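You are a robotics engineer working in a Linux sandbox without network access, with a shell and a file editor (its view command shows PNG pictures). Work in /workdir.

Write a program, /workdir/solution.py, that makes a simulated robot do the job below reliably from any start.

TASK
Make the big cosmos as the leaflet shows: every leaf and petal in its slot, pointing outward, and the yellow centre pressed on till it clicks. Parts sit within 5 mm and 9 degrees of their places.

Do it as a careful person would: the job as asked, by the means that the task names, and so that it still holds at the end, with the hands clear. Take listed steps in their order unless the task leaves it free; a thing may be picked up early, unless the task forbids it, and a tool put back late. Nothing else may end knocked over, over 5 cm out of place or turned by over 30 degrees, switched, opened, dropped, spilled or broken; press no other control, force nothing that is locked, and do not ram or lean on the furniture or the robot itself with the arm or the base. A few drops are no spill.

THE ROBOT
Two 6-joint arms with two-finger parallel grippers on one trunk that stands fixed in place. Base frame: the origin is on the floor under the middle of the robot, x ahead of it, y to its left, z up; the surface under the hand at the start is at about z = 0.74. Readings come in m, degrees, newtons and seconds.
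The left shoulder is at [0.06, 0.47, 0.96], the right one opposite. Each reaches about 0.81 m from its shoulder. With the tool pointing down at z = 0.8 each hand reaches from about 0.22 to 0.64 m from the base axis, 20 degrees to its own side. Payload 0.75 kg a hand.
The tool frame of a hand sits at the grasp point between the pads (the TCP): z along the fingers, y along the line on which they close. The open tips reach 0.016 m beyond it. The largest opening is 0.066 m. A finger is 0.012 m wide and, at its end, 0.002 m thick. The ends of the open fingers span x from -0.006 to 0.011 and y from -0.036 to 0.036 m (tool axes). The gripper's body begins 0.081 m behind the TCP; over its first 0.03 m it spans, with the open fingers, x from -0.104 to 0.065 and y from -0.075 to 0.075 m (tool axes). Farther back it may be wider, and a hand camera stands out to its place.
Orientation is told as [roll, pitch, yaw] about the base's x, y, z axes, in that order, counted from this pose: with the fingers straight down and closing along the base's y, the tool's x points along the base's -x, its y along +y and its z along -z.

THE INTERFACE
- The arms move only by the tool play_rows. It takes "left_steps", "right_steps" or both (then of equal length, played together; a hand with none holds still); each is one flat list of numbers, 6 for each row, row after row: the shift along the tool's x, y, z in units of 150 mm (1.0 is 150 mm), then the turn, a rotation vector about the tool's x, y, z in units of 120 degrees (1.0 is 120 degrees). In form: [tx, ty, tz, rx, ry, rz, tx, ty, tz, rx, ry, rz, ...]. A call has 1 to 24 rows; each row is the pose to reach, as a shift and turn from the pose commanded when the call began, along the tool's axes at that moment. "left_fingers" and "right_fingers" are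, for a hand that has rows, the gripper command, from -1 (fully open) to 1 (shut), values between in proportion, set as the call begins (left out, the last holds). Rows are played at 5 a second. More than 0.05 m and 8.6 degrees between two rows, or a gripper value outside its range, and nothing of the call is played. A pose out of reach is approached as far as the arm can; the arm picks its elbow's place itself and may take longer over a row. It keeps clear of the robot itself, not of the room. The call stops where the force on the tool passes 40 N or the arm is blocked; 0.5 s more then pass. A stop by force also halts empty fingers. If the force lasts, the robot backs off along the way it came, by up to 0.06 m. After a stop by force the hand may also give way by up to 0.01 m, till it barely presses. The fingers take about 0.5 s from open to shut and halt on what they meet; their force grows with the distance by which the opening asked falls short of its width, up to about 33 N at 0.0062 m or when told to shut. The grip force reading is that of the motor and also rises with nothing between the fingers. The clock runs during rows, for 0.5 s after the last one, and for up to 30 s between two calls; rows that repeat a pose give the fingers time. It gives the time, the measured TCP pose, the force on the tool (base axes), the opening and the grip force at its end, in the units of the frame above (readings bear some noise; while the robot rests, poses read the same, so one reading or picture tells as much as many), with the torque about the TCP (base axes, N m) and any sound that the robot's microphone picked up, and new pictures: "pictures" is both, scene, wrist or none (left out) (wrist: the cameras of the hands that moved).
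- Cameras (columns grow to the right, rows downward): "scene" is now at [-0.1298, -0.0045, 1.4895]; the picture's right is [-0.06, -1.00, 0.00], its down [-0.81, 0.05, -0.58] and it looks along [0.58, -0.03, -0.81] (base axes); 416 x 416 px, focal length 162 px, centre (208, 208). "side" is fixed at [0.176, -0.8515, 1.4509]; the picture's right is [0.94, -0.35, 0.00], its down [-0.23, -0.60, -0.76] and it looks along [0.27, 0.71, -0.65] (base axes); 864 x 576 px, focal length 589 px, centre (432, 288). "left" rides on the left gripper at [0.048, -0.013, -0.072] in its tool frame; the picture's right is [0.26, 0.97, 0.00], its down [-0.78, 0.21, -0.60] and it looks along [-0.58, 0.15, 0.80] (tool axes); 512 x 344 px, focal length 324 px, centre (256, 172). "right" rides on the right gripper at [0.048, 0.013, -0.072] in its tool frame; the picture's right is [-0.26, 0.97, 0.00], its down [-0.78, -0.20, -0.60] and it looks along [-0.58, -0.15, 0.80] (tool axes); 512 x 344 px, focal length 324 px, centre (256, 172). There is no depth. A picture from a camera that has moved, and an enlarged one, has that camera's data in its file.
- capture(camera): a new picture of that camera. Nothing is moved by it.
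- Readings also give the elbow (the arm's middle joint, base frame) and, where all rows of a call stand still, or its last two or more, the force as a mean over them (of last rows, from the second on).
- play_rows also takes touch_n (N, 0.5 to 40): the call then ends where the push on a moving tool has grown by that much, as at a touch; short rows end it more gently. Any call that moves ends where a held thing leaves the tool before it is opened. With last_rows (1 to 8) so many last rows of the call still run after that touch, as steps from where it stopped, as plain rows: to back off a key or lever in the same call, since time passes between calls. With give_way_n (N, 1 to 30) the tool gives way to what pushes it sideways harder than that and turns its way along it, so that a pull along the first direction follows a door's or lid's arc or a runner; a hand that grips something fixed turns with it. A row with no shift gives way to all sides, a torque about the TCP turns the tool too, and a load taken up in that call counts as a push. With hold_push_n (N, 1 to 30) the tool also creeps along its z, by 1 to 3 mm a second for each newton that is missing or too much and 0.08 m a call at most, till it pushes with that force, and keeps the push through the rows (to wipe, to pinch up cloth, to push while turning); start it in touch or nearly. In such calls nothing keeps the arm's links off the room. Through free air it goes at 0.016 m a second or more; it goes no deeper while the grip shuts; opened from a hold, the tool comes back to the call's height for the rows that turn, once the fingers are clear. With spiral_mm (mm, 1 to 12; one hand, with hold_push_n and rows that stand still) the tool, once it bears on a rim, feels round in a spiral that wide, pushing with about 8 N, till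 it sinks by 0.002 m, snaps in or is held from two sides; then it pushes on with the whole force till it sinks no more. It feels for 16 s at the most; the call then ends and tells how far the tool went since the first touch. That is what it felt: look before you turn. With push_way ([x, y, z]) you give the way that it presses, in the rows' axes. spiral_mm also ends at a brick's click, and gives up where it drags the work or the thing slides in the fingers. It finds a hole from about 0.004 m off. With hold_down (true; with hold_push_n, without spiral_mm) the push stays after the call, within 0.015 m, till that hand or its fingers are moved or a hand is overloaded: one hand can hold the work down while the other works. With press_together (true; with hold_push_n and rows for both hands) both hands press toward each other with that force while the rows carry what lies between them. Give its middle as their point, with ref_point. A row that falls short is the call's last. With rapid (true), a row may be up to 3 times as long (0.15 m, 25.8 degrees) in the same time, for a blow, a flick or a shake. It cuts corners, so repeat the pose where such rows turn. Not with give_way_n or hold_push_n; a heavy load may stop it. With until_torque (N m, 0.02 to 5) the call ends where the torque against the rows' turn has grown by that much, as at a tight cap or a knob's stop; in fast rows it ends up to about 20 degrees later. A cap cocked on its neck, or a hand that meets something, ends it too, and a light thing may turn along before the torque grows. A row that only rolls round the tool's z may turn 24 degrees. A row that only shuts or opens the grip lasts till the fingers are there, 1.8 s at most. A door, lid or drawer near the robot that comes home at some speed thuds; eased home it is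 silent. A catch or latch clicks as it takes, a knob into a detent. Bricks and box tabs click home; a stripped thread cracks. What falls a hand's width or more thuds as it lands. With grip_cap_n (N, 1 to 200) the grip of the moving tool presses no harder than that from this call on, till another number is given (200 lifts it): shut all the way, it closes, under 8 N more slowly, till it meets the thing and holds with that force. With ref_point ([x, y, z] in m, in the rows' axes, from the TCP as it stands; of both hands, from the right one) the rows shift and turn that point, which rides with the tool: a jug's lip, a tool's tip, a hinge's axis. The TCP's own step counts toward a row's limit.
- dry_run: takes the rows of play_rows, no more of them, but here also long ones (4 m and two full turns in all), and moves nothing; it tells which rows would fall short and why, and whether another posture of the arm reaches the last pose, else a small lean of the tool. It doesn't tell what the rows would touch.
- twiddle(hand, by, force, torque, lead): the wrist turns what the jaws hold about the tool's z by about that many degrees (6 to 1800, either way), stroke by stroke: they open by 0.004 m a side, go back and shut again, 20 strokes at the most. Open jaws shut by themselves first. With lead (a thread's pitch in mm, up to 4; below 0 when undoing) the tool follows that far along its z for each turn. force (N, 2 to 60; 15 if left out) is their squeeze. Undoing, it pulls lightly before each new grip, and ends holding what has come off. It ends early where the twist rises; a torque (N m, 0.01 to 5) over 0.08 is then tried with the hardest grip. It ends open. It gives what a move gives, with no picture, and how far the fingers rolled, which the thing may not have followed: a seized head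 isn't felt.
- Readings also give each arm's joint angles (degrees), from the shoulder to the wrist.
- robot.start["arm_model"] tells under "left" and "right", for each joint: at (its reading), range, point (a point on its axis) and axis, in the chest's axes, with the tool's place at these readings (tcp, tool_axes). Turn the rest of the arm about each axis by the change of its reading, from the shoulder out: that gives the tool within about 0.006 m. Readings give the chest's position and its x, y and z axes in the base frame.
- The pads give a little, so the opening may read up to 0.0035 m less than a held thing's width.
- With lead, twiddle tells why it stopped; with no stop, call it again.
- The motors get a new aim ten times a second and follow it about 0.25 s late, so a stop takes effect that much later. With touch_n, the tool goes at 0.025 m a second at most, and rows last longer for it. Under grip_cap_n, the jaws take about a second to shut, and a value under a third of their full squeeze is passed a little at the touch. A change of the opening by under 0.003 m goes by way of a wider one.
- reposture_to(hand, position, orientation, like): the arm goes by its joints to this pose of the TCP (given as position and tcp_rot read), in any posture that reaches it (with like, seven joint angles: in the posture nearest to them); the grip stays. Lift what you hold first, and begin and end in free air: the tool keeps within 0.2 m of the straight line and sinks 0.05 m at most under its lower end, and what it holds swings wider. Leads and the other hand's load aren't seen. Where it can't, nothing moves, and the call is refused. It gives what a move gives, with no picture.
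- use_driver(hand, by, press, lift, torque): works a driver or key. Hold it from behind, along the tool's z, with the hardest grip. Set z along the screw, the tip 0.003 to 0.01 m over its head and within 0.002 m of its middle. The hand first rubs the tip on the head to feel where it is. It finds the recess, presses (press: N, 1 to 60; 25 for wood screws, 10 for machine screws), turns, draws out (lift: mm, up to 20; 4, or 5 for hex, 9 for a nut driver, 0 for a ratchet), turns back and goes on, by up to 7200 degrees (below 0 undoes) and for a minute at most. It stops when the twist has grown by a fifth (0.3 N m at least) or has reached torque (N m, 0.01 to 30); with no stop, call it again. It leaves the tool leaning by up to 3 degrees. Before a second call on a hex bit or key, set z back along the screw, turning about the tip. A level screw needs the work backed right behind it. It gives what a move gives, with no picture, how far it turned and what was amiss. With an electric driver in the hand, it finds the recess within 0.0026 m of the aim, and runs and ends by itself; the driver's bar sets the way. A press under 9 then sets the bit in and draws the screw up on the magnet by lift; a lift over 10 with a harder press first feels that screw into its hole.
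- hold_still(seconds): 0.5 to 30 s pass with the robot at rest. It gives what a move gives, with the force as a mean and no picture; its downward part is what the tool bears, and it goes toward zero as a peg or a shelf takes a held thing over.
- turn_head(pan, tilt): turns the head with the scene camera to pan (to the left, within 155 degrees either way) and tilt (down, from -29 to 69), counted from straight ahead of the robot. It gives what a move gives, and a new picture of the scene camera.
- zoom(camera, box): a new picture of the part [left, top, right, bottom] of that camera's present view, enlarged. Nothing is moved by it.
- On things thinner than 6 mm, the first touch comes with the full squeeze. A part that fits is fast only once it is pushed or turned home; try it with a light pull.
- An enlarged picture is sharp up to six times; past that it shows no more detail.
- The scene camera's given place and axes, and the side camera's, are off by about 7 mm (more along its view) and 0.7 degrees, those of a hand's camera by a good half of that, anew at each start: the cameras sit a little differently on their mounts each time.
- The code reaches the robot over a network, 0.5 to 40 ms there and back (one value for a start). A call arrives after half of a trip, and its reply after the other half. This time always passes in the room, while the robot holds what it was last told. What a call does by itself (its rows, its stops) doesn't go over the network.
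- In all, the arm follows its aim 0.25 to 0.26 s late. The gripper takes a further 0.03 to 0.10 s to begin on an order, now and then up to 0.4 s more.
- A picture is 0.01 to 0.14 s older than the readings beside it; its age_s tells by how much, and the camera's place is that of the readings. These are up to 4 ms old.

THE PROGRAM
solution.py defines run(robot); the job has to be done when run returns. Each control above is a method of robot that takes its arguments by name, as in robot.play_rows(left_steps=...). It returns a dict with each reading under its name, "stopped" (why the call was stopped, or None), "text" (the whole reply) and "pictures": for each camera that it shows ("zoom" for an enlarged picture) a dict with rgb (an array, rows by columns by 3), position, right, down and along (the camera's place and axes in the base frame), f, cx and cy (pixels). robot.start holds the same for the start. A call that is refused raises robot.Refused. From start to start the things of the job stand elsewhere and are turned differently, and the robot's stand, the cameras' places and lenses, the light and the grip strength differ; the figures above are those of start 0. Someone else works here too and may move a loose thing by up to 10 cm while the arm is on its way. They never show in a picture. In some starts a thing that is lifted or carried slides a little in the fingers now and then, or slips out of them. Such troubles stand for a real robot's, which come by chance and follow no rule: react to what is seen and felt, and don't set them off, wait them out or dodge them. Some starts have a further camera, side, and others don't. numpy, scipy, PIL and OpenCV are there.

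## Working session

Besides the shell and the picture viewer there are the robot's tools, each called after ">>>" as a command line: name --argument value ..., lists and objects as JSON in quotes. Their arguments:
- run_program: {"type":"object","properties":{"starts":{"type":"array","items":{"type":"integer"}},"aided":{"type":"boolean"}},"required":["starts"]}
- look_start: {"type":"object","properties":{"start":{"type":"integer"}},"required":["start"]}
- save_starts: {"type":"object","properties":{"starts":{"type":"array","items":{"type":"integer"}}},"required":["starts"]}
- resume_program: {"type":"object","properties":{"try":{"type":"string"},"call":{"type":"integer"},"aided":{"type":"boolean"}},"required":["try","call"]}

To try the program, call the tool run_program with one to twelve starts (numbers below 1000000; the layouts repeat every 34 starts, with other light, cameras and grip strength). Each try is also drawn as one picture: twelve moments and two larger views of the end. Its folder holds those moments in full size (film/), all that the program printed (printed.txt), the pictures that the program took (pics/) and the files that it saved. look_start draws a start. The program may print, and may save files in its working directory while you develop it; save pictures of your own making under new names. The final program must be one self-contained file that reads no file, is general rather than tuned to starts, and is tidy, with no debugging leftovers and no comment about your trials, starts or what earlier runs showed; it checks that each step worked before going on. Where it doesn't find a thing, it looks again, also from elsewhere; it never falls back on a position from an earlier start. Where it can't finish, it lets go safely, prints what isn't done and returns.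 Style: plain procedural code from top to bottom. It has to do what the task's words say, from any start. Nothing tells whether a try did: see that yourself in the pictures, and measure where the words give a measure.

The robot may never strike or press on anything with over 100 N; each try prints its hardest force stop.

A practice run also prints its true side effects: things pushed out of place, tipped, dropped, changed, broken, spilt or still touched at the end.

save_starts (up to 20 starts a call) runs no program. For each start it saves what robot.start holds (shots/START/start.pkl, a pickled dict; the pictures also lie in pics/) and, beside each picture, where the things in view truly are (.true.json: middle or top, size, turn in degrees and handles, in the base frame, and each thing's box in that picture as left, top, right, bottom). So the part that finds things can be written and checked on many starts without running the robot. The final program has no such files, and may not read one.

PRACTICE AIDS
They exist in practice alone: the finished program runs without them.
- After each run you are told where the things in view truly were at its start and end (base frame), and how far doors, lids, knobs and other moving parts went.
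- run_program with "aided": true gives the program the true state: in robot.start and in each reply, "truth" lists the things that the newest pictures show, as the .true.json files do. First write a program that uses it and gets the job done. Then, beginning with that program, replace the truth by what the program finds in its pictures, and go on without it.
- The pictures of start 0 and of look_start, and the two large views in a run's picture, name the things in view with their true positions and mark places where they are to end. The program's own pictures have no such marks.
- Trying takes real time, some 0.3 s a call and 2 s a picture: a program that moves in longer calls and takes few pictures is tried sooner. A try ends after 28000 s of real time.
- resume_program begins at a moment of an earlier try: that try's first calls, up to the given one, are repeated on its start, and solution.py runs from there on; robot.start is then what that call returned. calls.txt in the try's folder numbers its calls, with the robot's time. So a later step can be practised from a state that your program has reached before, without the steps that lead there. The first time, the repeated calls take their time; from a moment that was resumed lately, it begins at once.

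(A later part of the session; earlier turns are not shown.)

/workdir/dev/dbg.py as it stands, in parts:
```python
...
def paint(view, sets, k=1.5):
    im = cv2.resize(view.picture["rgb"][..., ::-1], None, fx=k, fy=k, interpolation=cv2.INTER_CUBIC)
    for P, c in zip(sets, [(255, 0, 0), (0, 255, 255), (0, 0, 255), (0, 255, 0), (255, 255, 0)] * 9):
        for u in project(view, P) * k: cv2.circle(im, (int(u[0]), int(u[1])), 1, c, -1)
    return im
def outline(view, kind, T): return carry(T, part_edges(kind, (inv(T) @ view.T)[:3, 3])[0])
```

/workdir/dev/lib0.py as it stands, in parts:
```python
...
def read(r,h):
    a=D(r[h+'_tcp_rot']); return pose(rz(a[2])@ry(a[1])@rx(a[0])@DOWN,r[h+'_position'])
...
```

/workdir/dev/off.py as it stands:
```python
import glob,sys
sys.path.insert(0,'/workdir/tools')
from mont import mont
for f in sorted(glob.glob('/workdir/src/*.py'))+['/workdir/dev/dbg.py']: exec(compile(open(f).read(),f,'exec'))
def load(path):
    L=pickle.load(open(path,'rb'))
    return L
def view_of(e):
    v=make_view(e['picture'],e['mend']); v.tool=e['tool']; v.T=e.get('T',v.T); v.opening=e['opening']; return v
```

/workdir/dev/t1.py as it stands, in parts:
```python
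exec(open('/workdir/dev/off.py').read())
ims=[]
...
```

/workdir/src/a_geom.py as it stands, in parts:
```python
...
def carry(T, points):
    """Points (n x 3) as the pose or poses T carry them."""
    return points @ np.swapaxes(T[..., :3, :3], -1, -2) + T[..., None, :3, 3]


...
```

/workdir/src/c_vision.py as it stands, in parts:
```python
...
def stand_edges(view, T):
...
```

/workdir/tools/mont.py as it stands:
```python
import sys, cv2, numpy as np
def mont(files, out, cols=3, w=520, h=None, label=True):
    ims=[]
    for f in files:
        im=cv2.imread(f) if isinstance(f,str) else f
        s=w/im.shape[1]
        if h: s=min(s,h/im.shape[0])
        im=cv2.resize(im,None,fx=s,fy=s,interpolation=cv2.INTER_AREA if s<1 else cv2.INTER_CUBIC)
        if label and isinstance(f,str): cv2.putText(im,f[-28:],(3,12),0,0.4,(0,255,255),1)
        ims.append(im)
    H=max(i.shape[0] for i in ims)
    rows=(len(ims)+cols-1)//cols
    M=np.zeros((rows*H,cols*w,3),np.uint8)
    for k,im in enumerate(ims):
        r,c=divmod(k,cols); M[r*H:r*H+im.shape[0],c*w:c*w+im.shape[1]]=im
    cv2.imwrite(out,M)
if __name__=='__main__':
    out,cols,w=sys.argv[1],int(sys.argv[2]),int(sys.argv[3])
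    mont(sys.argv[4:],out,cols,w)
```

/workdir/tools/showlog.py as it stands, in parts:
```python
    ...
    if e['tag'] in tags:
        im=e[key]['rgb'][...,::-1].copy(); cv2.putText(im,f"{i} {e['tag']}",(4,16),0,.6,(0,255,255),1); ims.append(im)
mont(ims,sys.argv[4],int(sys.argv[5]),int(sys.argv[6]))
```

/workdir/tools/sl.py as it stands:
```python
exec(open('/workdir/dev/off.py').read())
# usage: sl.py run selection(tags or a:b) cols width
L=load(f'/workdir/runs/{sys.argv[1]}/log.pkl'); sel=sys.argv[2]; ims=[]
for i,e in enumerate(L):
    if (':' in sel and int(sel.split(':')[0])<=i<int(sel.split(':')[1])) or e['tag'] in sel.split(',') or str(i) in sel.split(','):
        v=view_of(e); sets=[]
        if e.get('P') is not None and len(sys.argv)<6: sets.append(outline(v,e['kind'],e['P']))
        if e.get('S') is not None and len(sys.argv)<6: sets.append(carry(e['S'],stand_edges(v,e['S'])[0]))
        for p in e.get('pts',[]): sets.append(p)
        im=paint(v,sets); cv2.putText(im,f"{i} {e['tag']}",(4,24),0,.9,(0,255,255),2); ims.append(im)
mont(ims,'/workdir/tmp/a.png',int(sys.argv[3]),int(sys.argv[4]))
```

>>> run_program --starts '[10,12]' --aided true

```text
start 10: the program ran to its end; ended at 175 s after 164 calls; force stops 0; side effects: cosmos small2 is still touched; picture: runs/010_start10/film.png
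truly, at the start (base frame, m): flower stand middle [0.457, -0.105, 0.816], turned -87.0 degrees; large petal middle [0.347, 0.253, 0.767], turned -1.0 degrees; large petal middle [0.345, 0.183, 0.767], turned -1.0 degrees; large petal middle [0.325, 0.079, 0.752], turned -136.0 degrees; large petal middle [0.304, -0.123, 0.742], turned -123.0 degrees; large petal middle [0.601, 0.193, 0.742], turned -72.0 degrees; large petal middle [0.466, 0.252, 0.752], turned -159.0 degrees; large petal middle [0.484, 0.15, 0.767], turned 0.0 degrees; large petal middle [0.484, 0.08, 0.767], turned 0.0 degrees; small petal middle [0.587, -0.413, 0.742], turned -123.0 degrees; small petal middle [0.361, -0.236, 0.747], turned 131.0 degrees; small petal middle [0.364, -0.54, 0.742], turned -3.0 degrees; small petal middle [0.327, -0.334, 0.752], turned 16.0 degrees; small petal middle [0.355, -0.394, 0.752], turned -176.0 degrees; crepe leaf middle [0.466, -0.317, 0.746], turned 146.0 degrees; crepe leaf middle [0.609, -0.13, 0.742], turned -13.0 degrees
truly, at the end (base frame, m): flower stand middle [0.443, -0.088, 0.816], turned -92.0 degrees; large petal middle [0.347, 0.253, 0.767], turned -1.0 degrees; large petal middle [0.345, 0.183, 0.767], turned -1.0 degrees; large petal middle [0.325, 0.079, 0.752], turned -136.0 degrees; large petal middle [0.388, -0.013, 0.758], turned 122.0 degrees; large petal middle [0.601, 0.193, 0.742], turned -72.0 degrees; large petal middle [0.466, 0.252, 0.752], turned -159.0 degrees; large petal middle [0.484, 0.15, 0.767], turned 0.0 degrees; large petal middle [0.484, 0.08, 0.767], turned 0.0 degrees; small petal middle [0.587, -0.413, 0.742], turned -123.0 degrees; small petal middle [0.361, -0.236, 0.747], turned 131.0 degrees; small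 petal middle [0.312, -0.686, 0.979], turned -43.0 degrees; small petal middle [0.327, -0.334, 0.752], turned 16.0 degrees; small petal middle [0.355, -0.394, 0.752], turned -176.0 degrees; crepe leaf middle [0.464, -0.184, 0.759], turned 26.0 degrees; crepe leaf middle [0.609, -0.13, 0.742], turned -13.0 degrees
   0 [ 0.7  0.3 -2.4]     -4 [ 0.6 -0.2 -3. ]     -8 [ 0.4 -0.6 -5.7]     -12 [ 0.   0.4 -9.6]     -16 [ 0.1 -0.6 -9.9]   down 0.19 0 dS [-0.1 -0.3 -0.  -0.4] dH [ 0.  0.  0.  0. -0.  0.] tab [ 1.   0.1 -9.5 -0.1  0.2  0.5]
 after 0.18 0.21 [  0.2   0.3 -14.8   0.4  -1.   -0.4]
pick small [ 326.7 -538.   741. ] True [-10.9  32.4 109.8  -4.1  66.6  -5.2]
 hover [-2.8 -1.4 -8.6 -0.4 -0.1 -0.1]
 found 0.97 0.81
 18 [ 0.3 -0.3 -1.6  0.2 -0.3 -0.2]
 refit 0.77 [ 2.6 -0.8  0.5  0.2  0.4 -0. ]
 10 [ 1.6  0.7  0.4 -0.1 -0.2  0. ]
 4 [-1.2  0.9 -0.8 -0.2  0.  -0. ]
 0 [-0.5  0.5 -0.7 -0.2  0.  -0. ]
 at 0.78 [ 1.  -0.6 -0.   0.1 -0.3  0.1] pad in part [-2.2  0.2 20. ]
 shut 0.0109 33.3 None
 held 0.74 0.0109 [-1.3 -1.  -2.1 -1.5  2.9  3.4] vs plan [-1.5 -1.  -2.  -1.3  2.8  3.4]
    30 [-1.7  0.4 37.1]   above 0.86 0.64 dS [ 7.5 -6.5  0.1  2.5] dH [ 0.2 -0.  -0.   0.3  0.1  0.4] tab [-9.4  5.9 37.  -0.1 -0.1 -2.7]
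    18 [ 2.3 -0.9 17.4]     10 [ 0.3 -1.6 10.2]   ten 0.93 0.67 dS [-0.7 -0.5 -1.   0.2] dH [-0.1 -0.1 -0.1  0.9  0.4  0.3] tab [ 0.9 -1.4 11.5 -0.8  0.  -0.9]
    5 [-1.2 -0.   0.9]     0 [-0.7  0.3  0.3]     -4 [-0.7  0.8 -2.4]     -8 [-0.4  0.7 -4.7]     -12 [-0.3  0.7 -5.2]   down 0.84 0 dS [0.2 0.1 0.8 0.1] dH [0. 0. 0. 0. 0. 0.] tab [-1.2  0.3 -5.9  0.4  0.  -0.1]
  fix [-5.1  0.7  5.9]
    25 [-3.2 -3.5  5.5]     18 [-1.8 -1.6  6.1]     10 [ 0.7 -1.5  2.2]   ten 0.2 0.67 dS [-1.   0.9  1.4 -0.3] dH [ 0.  -0.   0.1 -0.1 -0.5  0.5] tab [ 1.4 -2.   0.8  0.3 -0.2 -0.2]
    5 [ 0.5 -2.7  0.8]     0 [0.2 0.2 3.3]     -4 [1.  1.7 3.9]   down 0.23 0 dS [-0.3  0.9  0.2 -0.4] dH [ 0.  0. -0.  0. -0.  0.] tab [ 0.7  1.2  3.6  1.2 -0.3  0.1]
  fix [ 3.1 -0.4 -3.6]
    25 [-0.4 -0.6 18.3]     18 [ 0.2  0.3 17.4]     10 [-0.5  0.6  7.9]   ten 0.23 0.34 dS [ 2.2 -0.2 -1.  -1.1] dH [ 0.3  0.3 -0.6 -0.4  1.4 -1.5] tab [-3.   1.5  9.5 -0.6  0.6  2.5]
    5 [ 0.1 -0.1  7.4]     0 [-0.1  0.4  4. ]     -4 [-0.3  0.5  4. ]   down 0.24 0 dS [-1.1  0.9  1.2 -1.1] dH [ 0.  0.  0.  0. -0.  0.] tab [0.1 0.4 3.  1.  0.6 0.9]
  fix [ 2.6 -0.4 -3. ]
    25 [-0.7 -1.5 16.5]     18 [ 0.6 -0.1 16.7]     10 [ 0.1  0.5 10.8]   ten 0.24 0.36 dS [-0.2  0.6  0.1  0.5] dH [ 0.4  0.3 -0.7 -0.7  1.7 -0.6] tab [-0.7  0.2 11.5  0.4  1.7  0.4]
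    5 [-0.1  0.2  3.2]     0 [-0.  -1.8  1.5]     -4 [-0.3  0.1  1.8]     -8 [ 0.1  2.3 -0. ]   down 0.24 0 dS [ 0.8 -0.2 -0.5 -0.7] dH [ 0.  0.  0. -0.  0. -0.] tab [-2.   2.5  0.6  0.3  0.5  0.9]
  fix [ 0.5 -0.1 -0.6]
    25 [-0.7 -1.9 17.5] FAILED

start 12: the program crashed; ended at 23 s after 9 calls; force stops 0; side effects: none; picture: runs/010_start12/film.png
truly, at the start (base frame, m): flower stand middle [0.485, -0.011, 0.816], turned -174.0 degrees; large petal middle [0.354, 0.39, 0.767], turned 0.0 degrees; large petal middle [0.354, 0.32, 0.767], turned 0.0 degrees; large petal middle [0.354, 0.25, 0.767], turned 0.0 degrees; large petal middle [0.312, 0.144, 0.744], turned -22.0 degrees; large petal middle [0.57, 0.442, 0.742], turned -88.0 degrees; large petal middle [0.484, 0.32, 0.767], turned 0.0 degrees; large petal middle [0.484, 0.25, 0.767], turned 0.0 degrees; large petal middle [0.548, 0.163, 0.742], turned 7.0 degrees; small petal middle [0.32, -0.006, 0.742], turned 70.0 degrees; small petal middle [0.65, -0.044, 0.742], turned -2.0 degrees; small petal middle [0.363, -0.481, 0.742], turned 105.0 degrees; small petal middle [0.322, -0.121, 0.745], turned -141.0 degrees; small petal middle [0.556, -0.282, 0.742], turned -141.0 degrees; crepe leaf middle [0.451, -0.238, 0.77], turned 5.0 degrees; crepe leaf middle [0.457, -0.308, 0.77], turned 5.0 degrees
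truly, at the end (base frame, m): flower stand middle [0.485, -0.011, 0.816], turned -174.0 degrees; large petal middle [0.354, 0.39, 0.767], turned 0.0 degrees; large petal middle [0.354, 0.32, 0.767], turned 0.0 degrees; large petal middle [0.354, 0.25, 0.767], turned 0.0 degrees; large petal middle [0.312, 0.144, 0.744], turned -22.0 degrees; large petal middle [0.57, 0.442, 0.742], turned -88.0 degrees; large petal middle [0.484, 0.32, 0.767], turned 0.0 degrees; large petal middle [0.484, 0.25, 0.767], turned 0.0 degrees; large petal middle [0.548, 0.163, 0.742], turned 7.0 degrees; small petal middle [0.32, -0.006, 0.742], turned 70.0 degrees; small petal middle [0.65, -0.044, 0.742], turned -2.0 degrees; small petal middle [0.363, -0.481, 0.742], turned 105.0 degrees; small petal middle [0.322, -0.121, 0.745], turned -141.0 degrees; small petal middle [0.556, -0.282, 0.742], turned -141.0 degrees; crepe leaf middle [0.451, -0.238, 0.77], turned 5.0 degrees; crepe leaf middle [0.457, -0.308, 0.77], turned 5.0 degrees
['stopped', 'text', 'time_s', 'left_position', 'left_tcp_rot', 'left_force', 'left_wrist_torque', 'left_opening', 'left_grip_force', 'left_joint angles', 'left_elbow', 'right_position', 'right_tcp_rot', 'right_force', 'right_wrist_torque', 'right_opening', 'right_grip_force', 'right_joint angles', 'right_elbow', "right joints allow a turn about the tool's z of", 'chest position', 'chest axes', 'head pan, tilt', 'truth', 'pictures']
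pick leaf [ 418.1 -311.4  745.7] True [  20.6   39.1   89.1    6.5   75.2 -167.4]
 hover [  0.3   0.3 -10.   -0.1  -0.1  -0.2]
Traceback (most recent call last):
  File "solution.py", line 774, in run
    H = pick(a, kind, P, G, **kw)
  File "solution.py", line 683, in pick
    P, sh = fit_part([v], kind, f[0][0], spread_of(5, 6)); keep("hover", v, kind=kind, P=P)
                                ~^^^
IndexError: list index out of range
```

```bash
cd /workdir; sed -n 2,52p runs/010_start10/printed.txt | cut -c1-210; python tools/sl.py 010_start10 0:16 4 440
```

```text
pick leaf [ 504.2 -342.7  746.1] True [ 38.   32.6 115.1 -67.2  40.5 128.4]
 hover [ 0.8  1.7 -7.2  0.1 -0.3 -0.1]
 found 0.8 0.19
 18 [-2.  -0.6 -1.9  0.1  0.4 -0.1]
 refit 0.3 [-2.3 -0.2 -2.3  2.4 -4.2  2.2]
 10 [ 1.7  1.9  6.3  0.6 -1.1 -0.3]
 4 [-0.4  2.6  0.6  0.2 -0.1  0.1]
 0 [-2.1  3.1 -3.1  0.2  0.2  0.6]
 0 [-2.1  3.2 -3.2 -0.1  0.5  0.8]
 0 [-2.1  3.2 -3.2 -0.1  0.5  0.7]
 at 0.18 [ 0.4  0.1 -0.5  0.2 -1.3 -0.3] pad in part [34.4 -2.  40.4]
 shut 0.0013 33.0 None
 held 0.07 0.0012 [ 0.2  0.3  0.   0.5 -0.5  0.6] vs plan [-0.9  0.3  3.8  0.9  0.1 -0. ]
  aside 0.16 0.07 dS [ 4.9  0.9 -3.5 -1.6] dH [-0.3 -0.2  0.   0.5 -0.8  0.2] tab [22.3 33.9 42.5  1.2 -0.8  1.3]
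    30 [ 6.9 10.4 28.3]   above 0.2 0.0 dS [ 0.2 -0.2 -0.5  0.2] dH [ 0.  -0.  -0.   0.1  0.   0.3] tab [ 7.   9.1 28.4 -0.1 -0.9 -1.6]
    18 [ 2.3  6.5 18.4]     10 [ 1.7 -3.3  6.4]   ten 0.2 0.0 dS [-0.  -0.1 -0.2  0. ] dH [-0. -0.  0.  0.  0. -0.] tab [ 1.5 -3.6  6.2 -0.4 -0.7  0.2]
    5 [-1.4 -1.5  4. ]     0 [-1.1 -2.7 -0.4]     -4 [-2.6 -3.2 -3.5]     -8 [-4.8 -5.3 -8.2]     -12 [ -2.6  -4.1 -12. ]     -16 [ -0.5  -2.7 -16.5]     -20 [ -0.2  -0.2 -19.4]   down 0.25 0 dS [ 0.3  0.5  0.1
 after 0.18 0.12 [  0.2   0.9 -14.9   2.4   0.6   0.6]
pick large [330.6 -82.1 740.5] False [ 55.9  31.4 104.2  -3.4  32.3 174.1]
 hover [ 2.   1.3 -7.9  0.3 -0.1 -0.2]
 found 1.05 0.94
 18 [ 0.8  1.4  1.3  0.3 -0.3  0.2]
 refit 0.85 [-0.3  4.   1.2  0.2  0.2 -0. ]
 10 [-1.4  1.1  0.6  0.7 -0.2 -0.1]
 4 [-3.  -2.8 -2.2 -0.6  0.5 -0.2]
 0 [-1.8 -1.4 -1.9 -0.2  0.2 -0.1]
 0 [-0.4  0.7  0.2 -0.2  0.1 -0.1]
 at 0.81 [ 0.1  1.5  0.9  0.2 -0.   0.1] pad in part [ 0.8 -0.2 19.8]
 shut 0.0138 33.3 None
 held 0.89 0.0137 [-0.7  1.  -2.1 -0.   0.9 -2.7] vs plan [ 2.4  1.  -3.1  0.2  0.8 -2.8]
    30 [-0.9  1.2 36.9]   above 0.12 0.8 dS [-1.6  6.6 -9.4 -1.4] dH [-0.4 -0.6  0.  -0.2  0.1 -2. ] tab [-6.4  2.4 46.4 -4.9  2.4  3.5]
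    18 [-0.4  1.8 13.5]     10 [-0.1 -0.7  9.8]   ten 0.22 0.92 dS [ 0.2 -1.2  1.1  0.3] dH [-0.1 -0.1  0.1 -0.  -0.  -0.3] tab [ 1.6 -1.2  8.5 -0.   0.  -0.3]
    5 [ 0.9 -1.1  4. ]     0 [ 0.7  0.3 -2.4]     -4 [ 0.6 -0.2 -3. ]     -8 [ 0.4 -0.6 -5.7]     -12 [ 0.   0.4 -9.6]     -16 [ 0.1 -0.6 -9.9]   down 0.19 0 dS [-0.1 -0.3 -0.  -0.4] dH [ 0.  0.  0.  0. -0.  0.
 after 0.18 0.21 [  0.2   0.3 -14.8   0.4  -1.   -0.4]
pick small [ 326.7 -538.   741. ] True [-10.9  32.4 109.8  -4.1  66.6  -5.2]
 hover [-2.8 -1.4 -8.6 -0.4 -0.1 -0.1]
 found 0.97 0.81
 18 [ 0.3 -0.3 -1.6  0.2 -0.3 -0.2]
 refit 0.77 [ 2.6 -0.8  0.5  0.2  0.4 -0. ]
 10 [ 1.6  0.7  0.4 -0.1 -0.2  0. ]
 4 [-1.2  0.9 -0.8 -0.2  0.  -0. ]
 0 [-0.5  0.5 -0.7 -0.2  0.  -0. ]
 at 0.78 [ 1.  -0.6 -0.   0.1 -0.3  0.1] pad in part [-2.2  0.2 20. ]
 shut 0.0109 33.3 None
 held 0.74 0.0109 [-1.3 -1.  -2.1 -1.5  2.9  3.4] vs plan [-1.5 -1.  -2.  -1.3  2.8  3.4]
    30 [-1.7  0.4 37.1]   above 0.86 0.64 dS [ 7.5 -6.5  0.1  2.5] dH [ 0.2 -0.  -0.   0.3  0.1  0.4] tab [-9.4  5.9 37.  -0.1 -0.1 -2.7]
    18 [ 2.3 -0.9 17.4]     10 [ 0.3 -1.6 10.2]   ten 0.93 0.67 dS [-0.7 -0.5 -1.   0.2] dH [-0.1 -0.1 -0.1  0.9  0.4  0.3] tab [ 0.9 -1.4 11.5 -0.8  0.  -0.9]
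    5 [-1.2 -0.   0.9]     0 [-0.7  0.3  0.3]     -4 [-0.7  0.8 -2.4]     -8 [-0.4  0.7 -4.7]     -12 [-0.3  0.7 -5.2]   down 0.84 0 dS [0.2 0.1 0.8 0.1] dH [0. 0. 0. 0. 0. 0.] tab [-1.2  0.3 -5.9  0.4  0.  -0.
  fix [-5.1  0.7  5.9]
    25 [-3.2 -3.5  5.5]     18 [-1.8 -1.6  6.1]     10 [ 0.7 -1.5  2.2]   ten 0.2 0.67 dS [-1.   0.9  1.4 -0.3] dH [ 0.  -0.   0.1 -0.1 -0.5  0.5] tab [ 1.4 -2.   0.8  0.3 -0.2 -0.2]
    5 [ 0.5 -2.7  0.8]     0 [0.2 0.2 3.3]     -4 [1.  1.7 3.9]   down 0.23 0 dS [-0.3  0.9  0.2 -0.4] dH [ 0.  0. -0.  0. -0.  0.] tab [ 0.7  1.2  3.6  1.2 -0.3  0.1]
```

View /workdir/tmp/a.png

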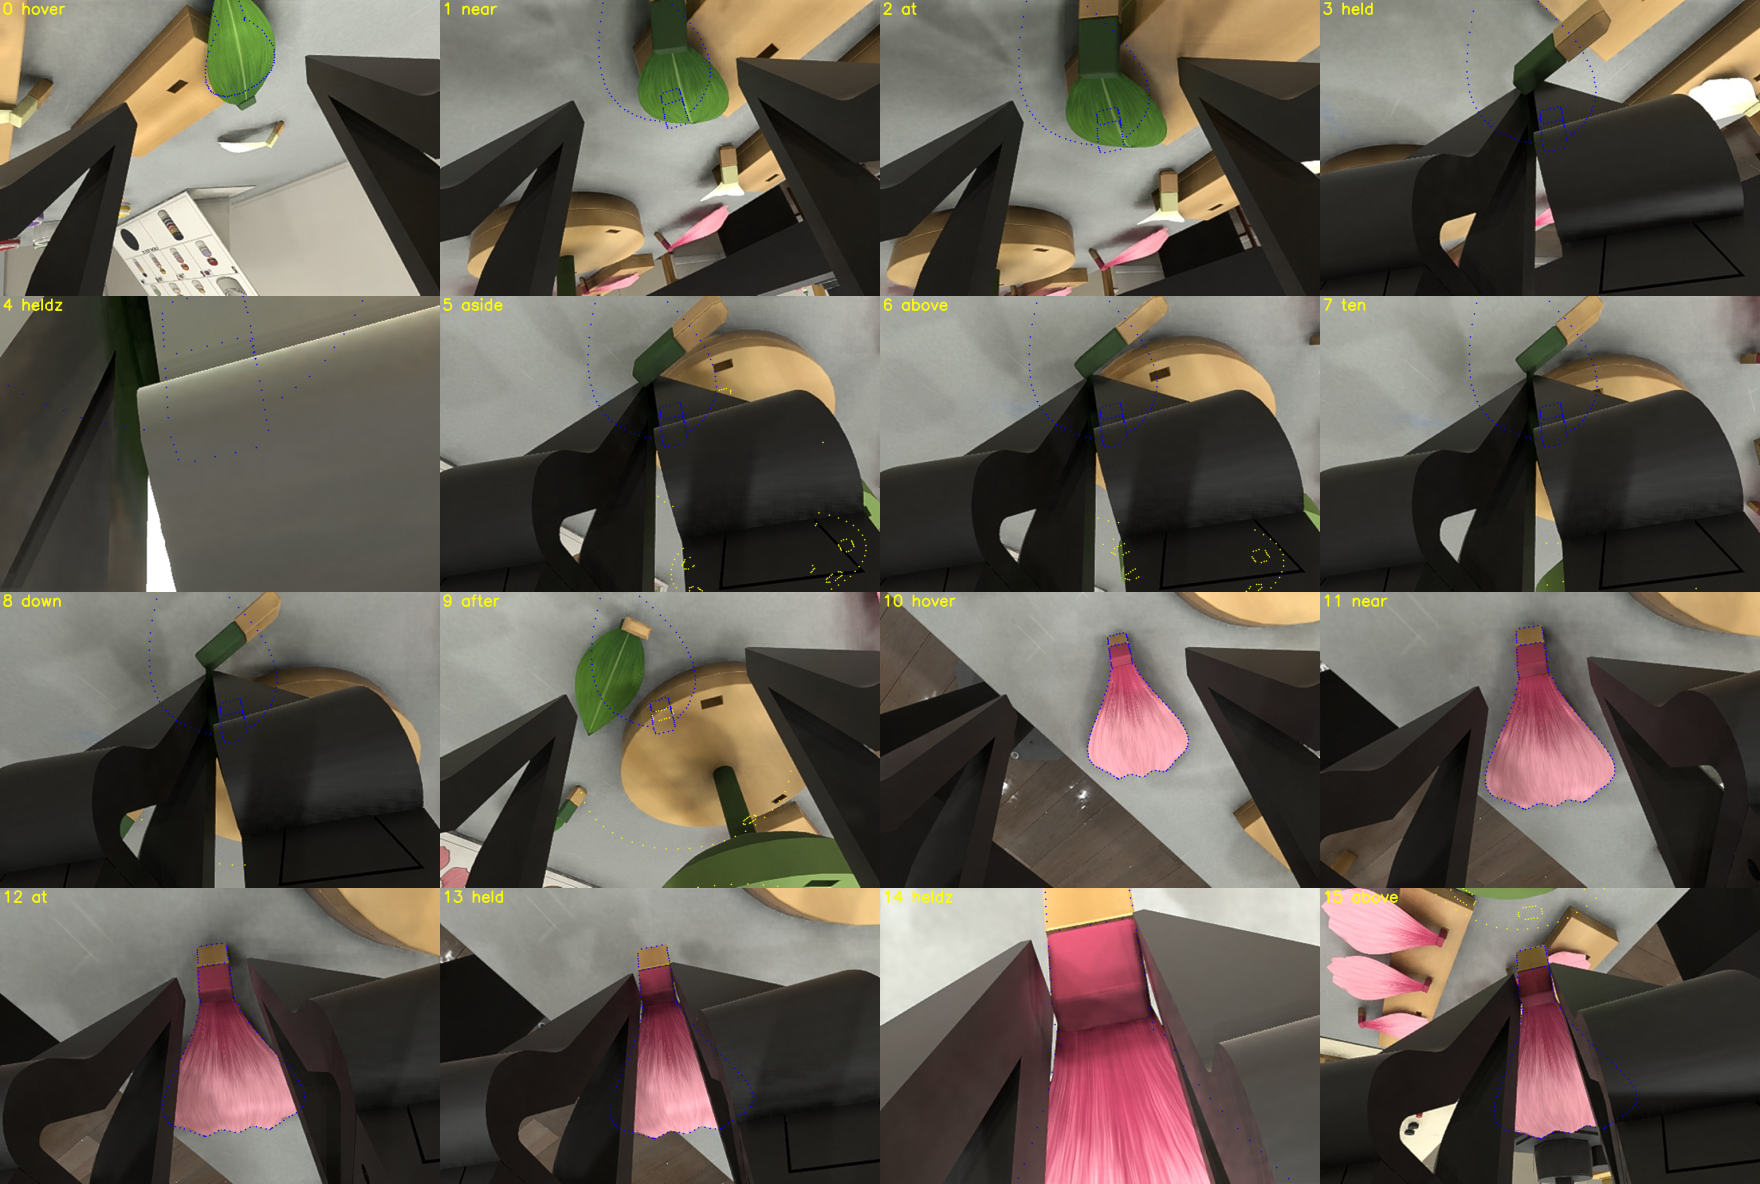

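```bash
cd /workdir; python - <<'E'
import pickle
L=pickle.load(open('/workdir/runs/010_start10/log.pkl','rb')); print([(i,e['tag']) for i,e in enumerate(L) if i>17])
E
python - <<'E'
exec(open('/workdir/dev/off.py').read())
L=load('/workdir/runs/010_start10/log.pkl'); I=[i for i,e in enumerate(L) if e.get('kind')=='small'][:9]
ims=[]
for i in I[1:]+[I[-1]+1]:
    e=L[i]; v=view_of(e); s=[outline(v,'small',e['P'])]+([carry(e['S'],stand_edges(v,e['S'])[0])] if 'S' in e else [])
    im=paint(v,s); cv2.putText(im,f"{i} {e['tag']}",(4,24),0,.9,(0,255,255),2); ims.append(im)
mont(ims,'/workdir/tmp/a.png',3,560)
E
```

```text
[(18, 'after'), (19, 'ring'), (20, 'ringz'), (21, 'ring'), (22, 'ringz'), (23, 'ring'), (24, 'ringz'), (25, 'ring'), (26, 'ringz'), (27, 'ring'), (28, 'ringz'), (29, 'ring'), (30, 'ringz'), (31, 'hover'), (32, 'near'), (33, 'at'), (34, 'held'), (35, 'heldz'), (36, 'above'), (37, 'ten'), (38, 'down'), (39, 'ten'), (40, 'down'), (41, 'ten'), (42, 'down'), (43, 'ten'), (44, 'down'), (45, 'ring'), (46, 'ringz'), (47, 'ring'), (48, 'ringz'), (49, 'ring'), (50, 'ringz'), (51, 'ring'), (52, 'ringz')]
```

View /workdir/tmp/a.png

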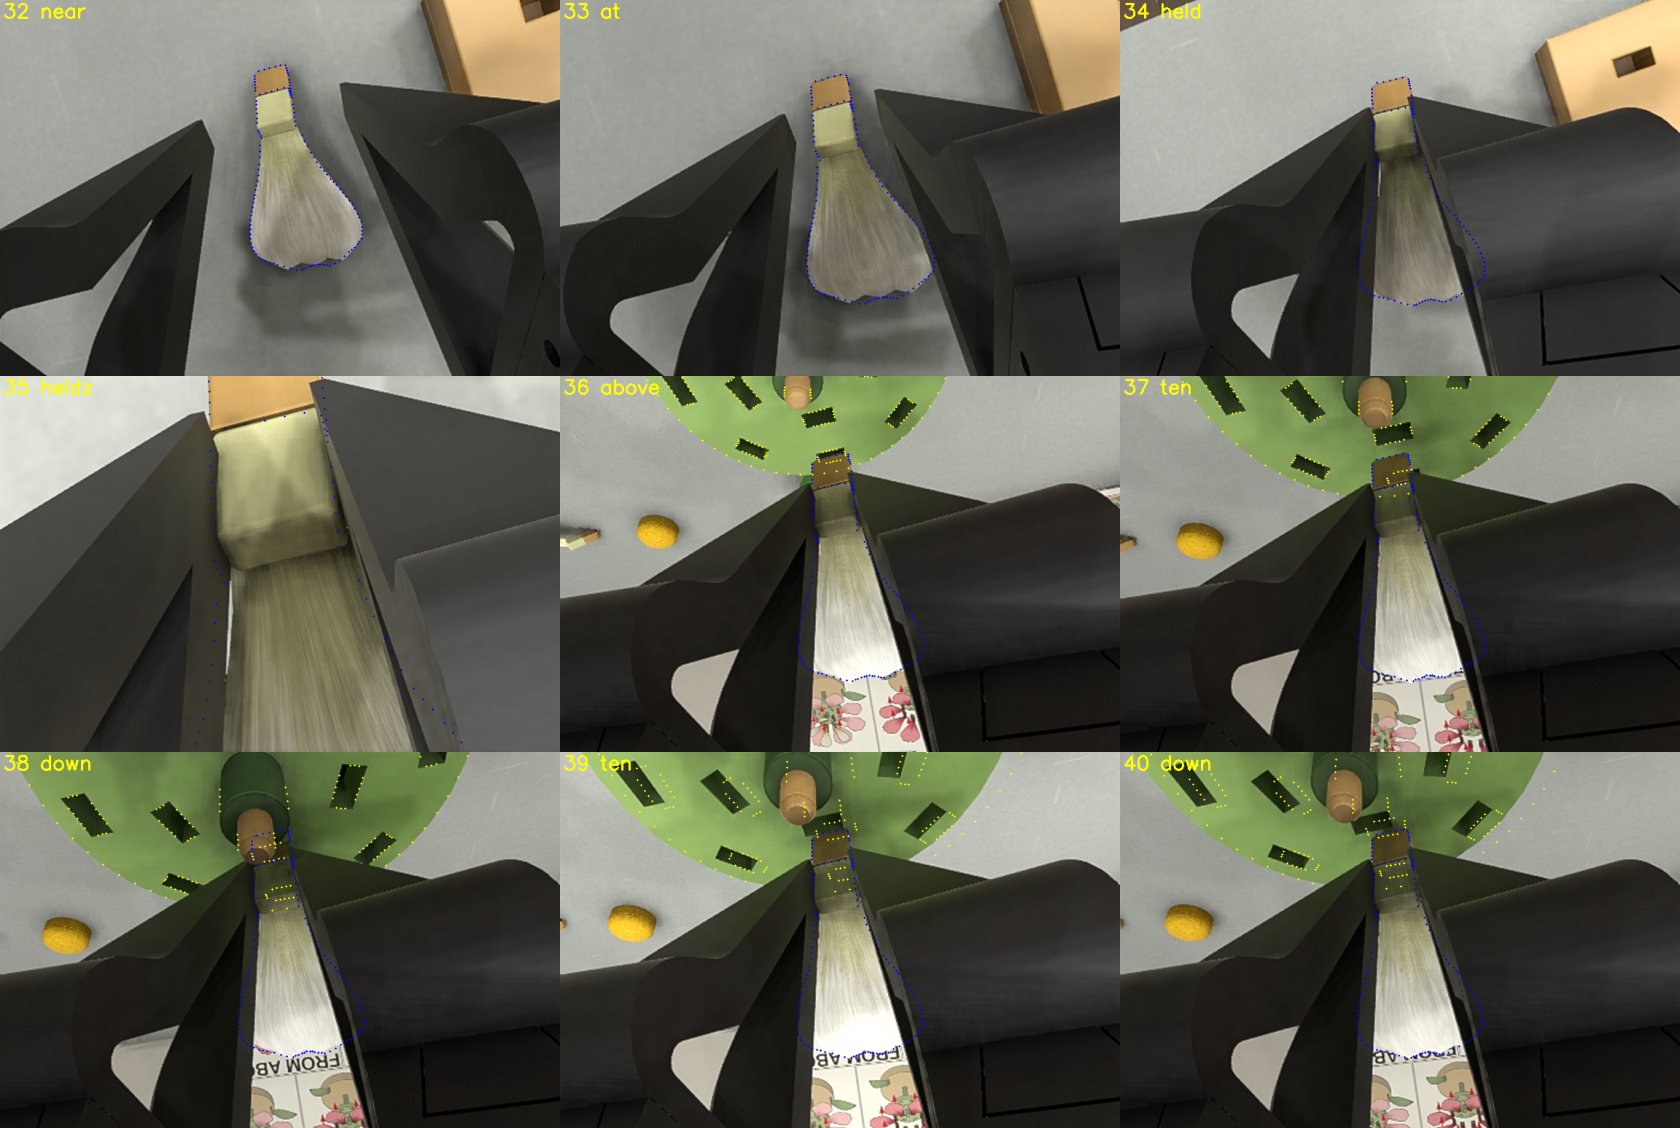

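```bash
cd /workdir; ls; cat mk.sh; wc -l src/* dev/* tools/*; nproc; free -g
```

```text
__pycache__
dev
mk.sh
pics
runs
shots
solution.py
src
start0
tmp
tools
#!/bin/bash
# usage: mk.sh experiment.py : builds solution.py from src + debug helpers + experiment
cd /workdir; cat src/*.py dev/dbg.py "$@" > solution.py; python -m py_compile solution.py
     106 src/a_geom.py
      84 src/b_model.py
     304 src/c_vision.py
     144 src/d_motion.py
      87 dev/act0.py
      27 dev/cal1.py
       1 dev/cal2.pkl
      85 dev/cal2.py
      29 dev/cal3.py
      65 dev/cal4.py
      33 dev/cal5.py
      14 dev/cal6.py
      44 dev/cal7.py
      23 dev/dbg.py
      18 dev/e1.py
      44 dev/e2.py
      27 dev/e3.py
      41 dev/e4.py
      25 dev/e5.py
      17 dev/e6.py
      31 dev/e7.py
      29 dev/kin.py
      70 dev/lib0.py
   48305 dev/log9b.pkl
       9 dev/off.py
       1 dev/part_G.pkl
       6 dev/part_L.pkl
       4 dev/part_S.pkl
      17 dev/t1.py
      14 dev/t2.py
      12 dev/t3.py
      11 tools/lay.py
      19 tools/mont.py
       9 tools/showlog.py
      11 tools/sl.py
      14 tools/top.py
      19 tools/top2.py
   49799 total
2
               total        used        free      shared  buff/cache   available
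Mem:               3           0           3           0           0           3
Swap:              0           0           0
```

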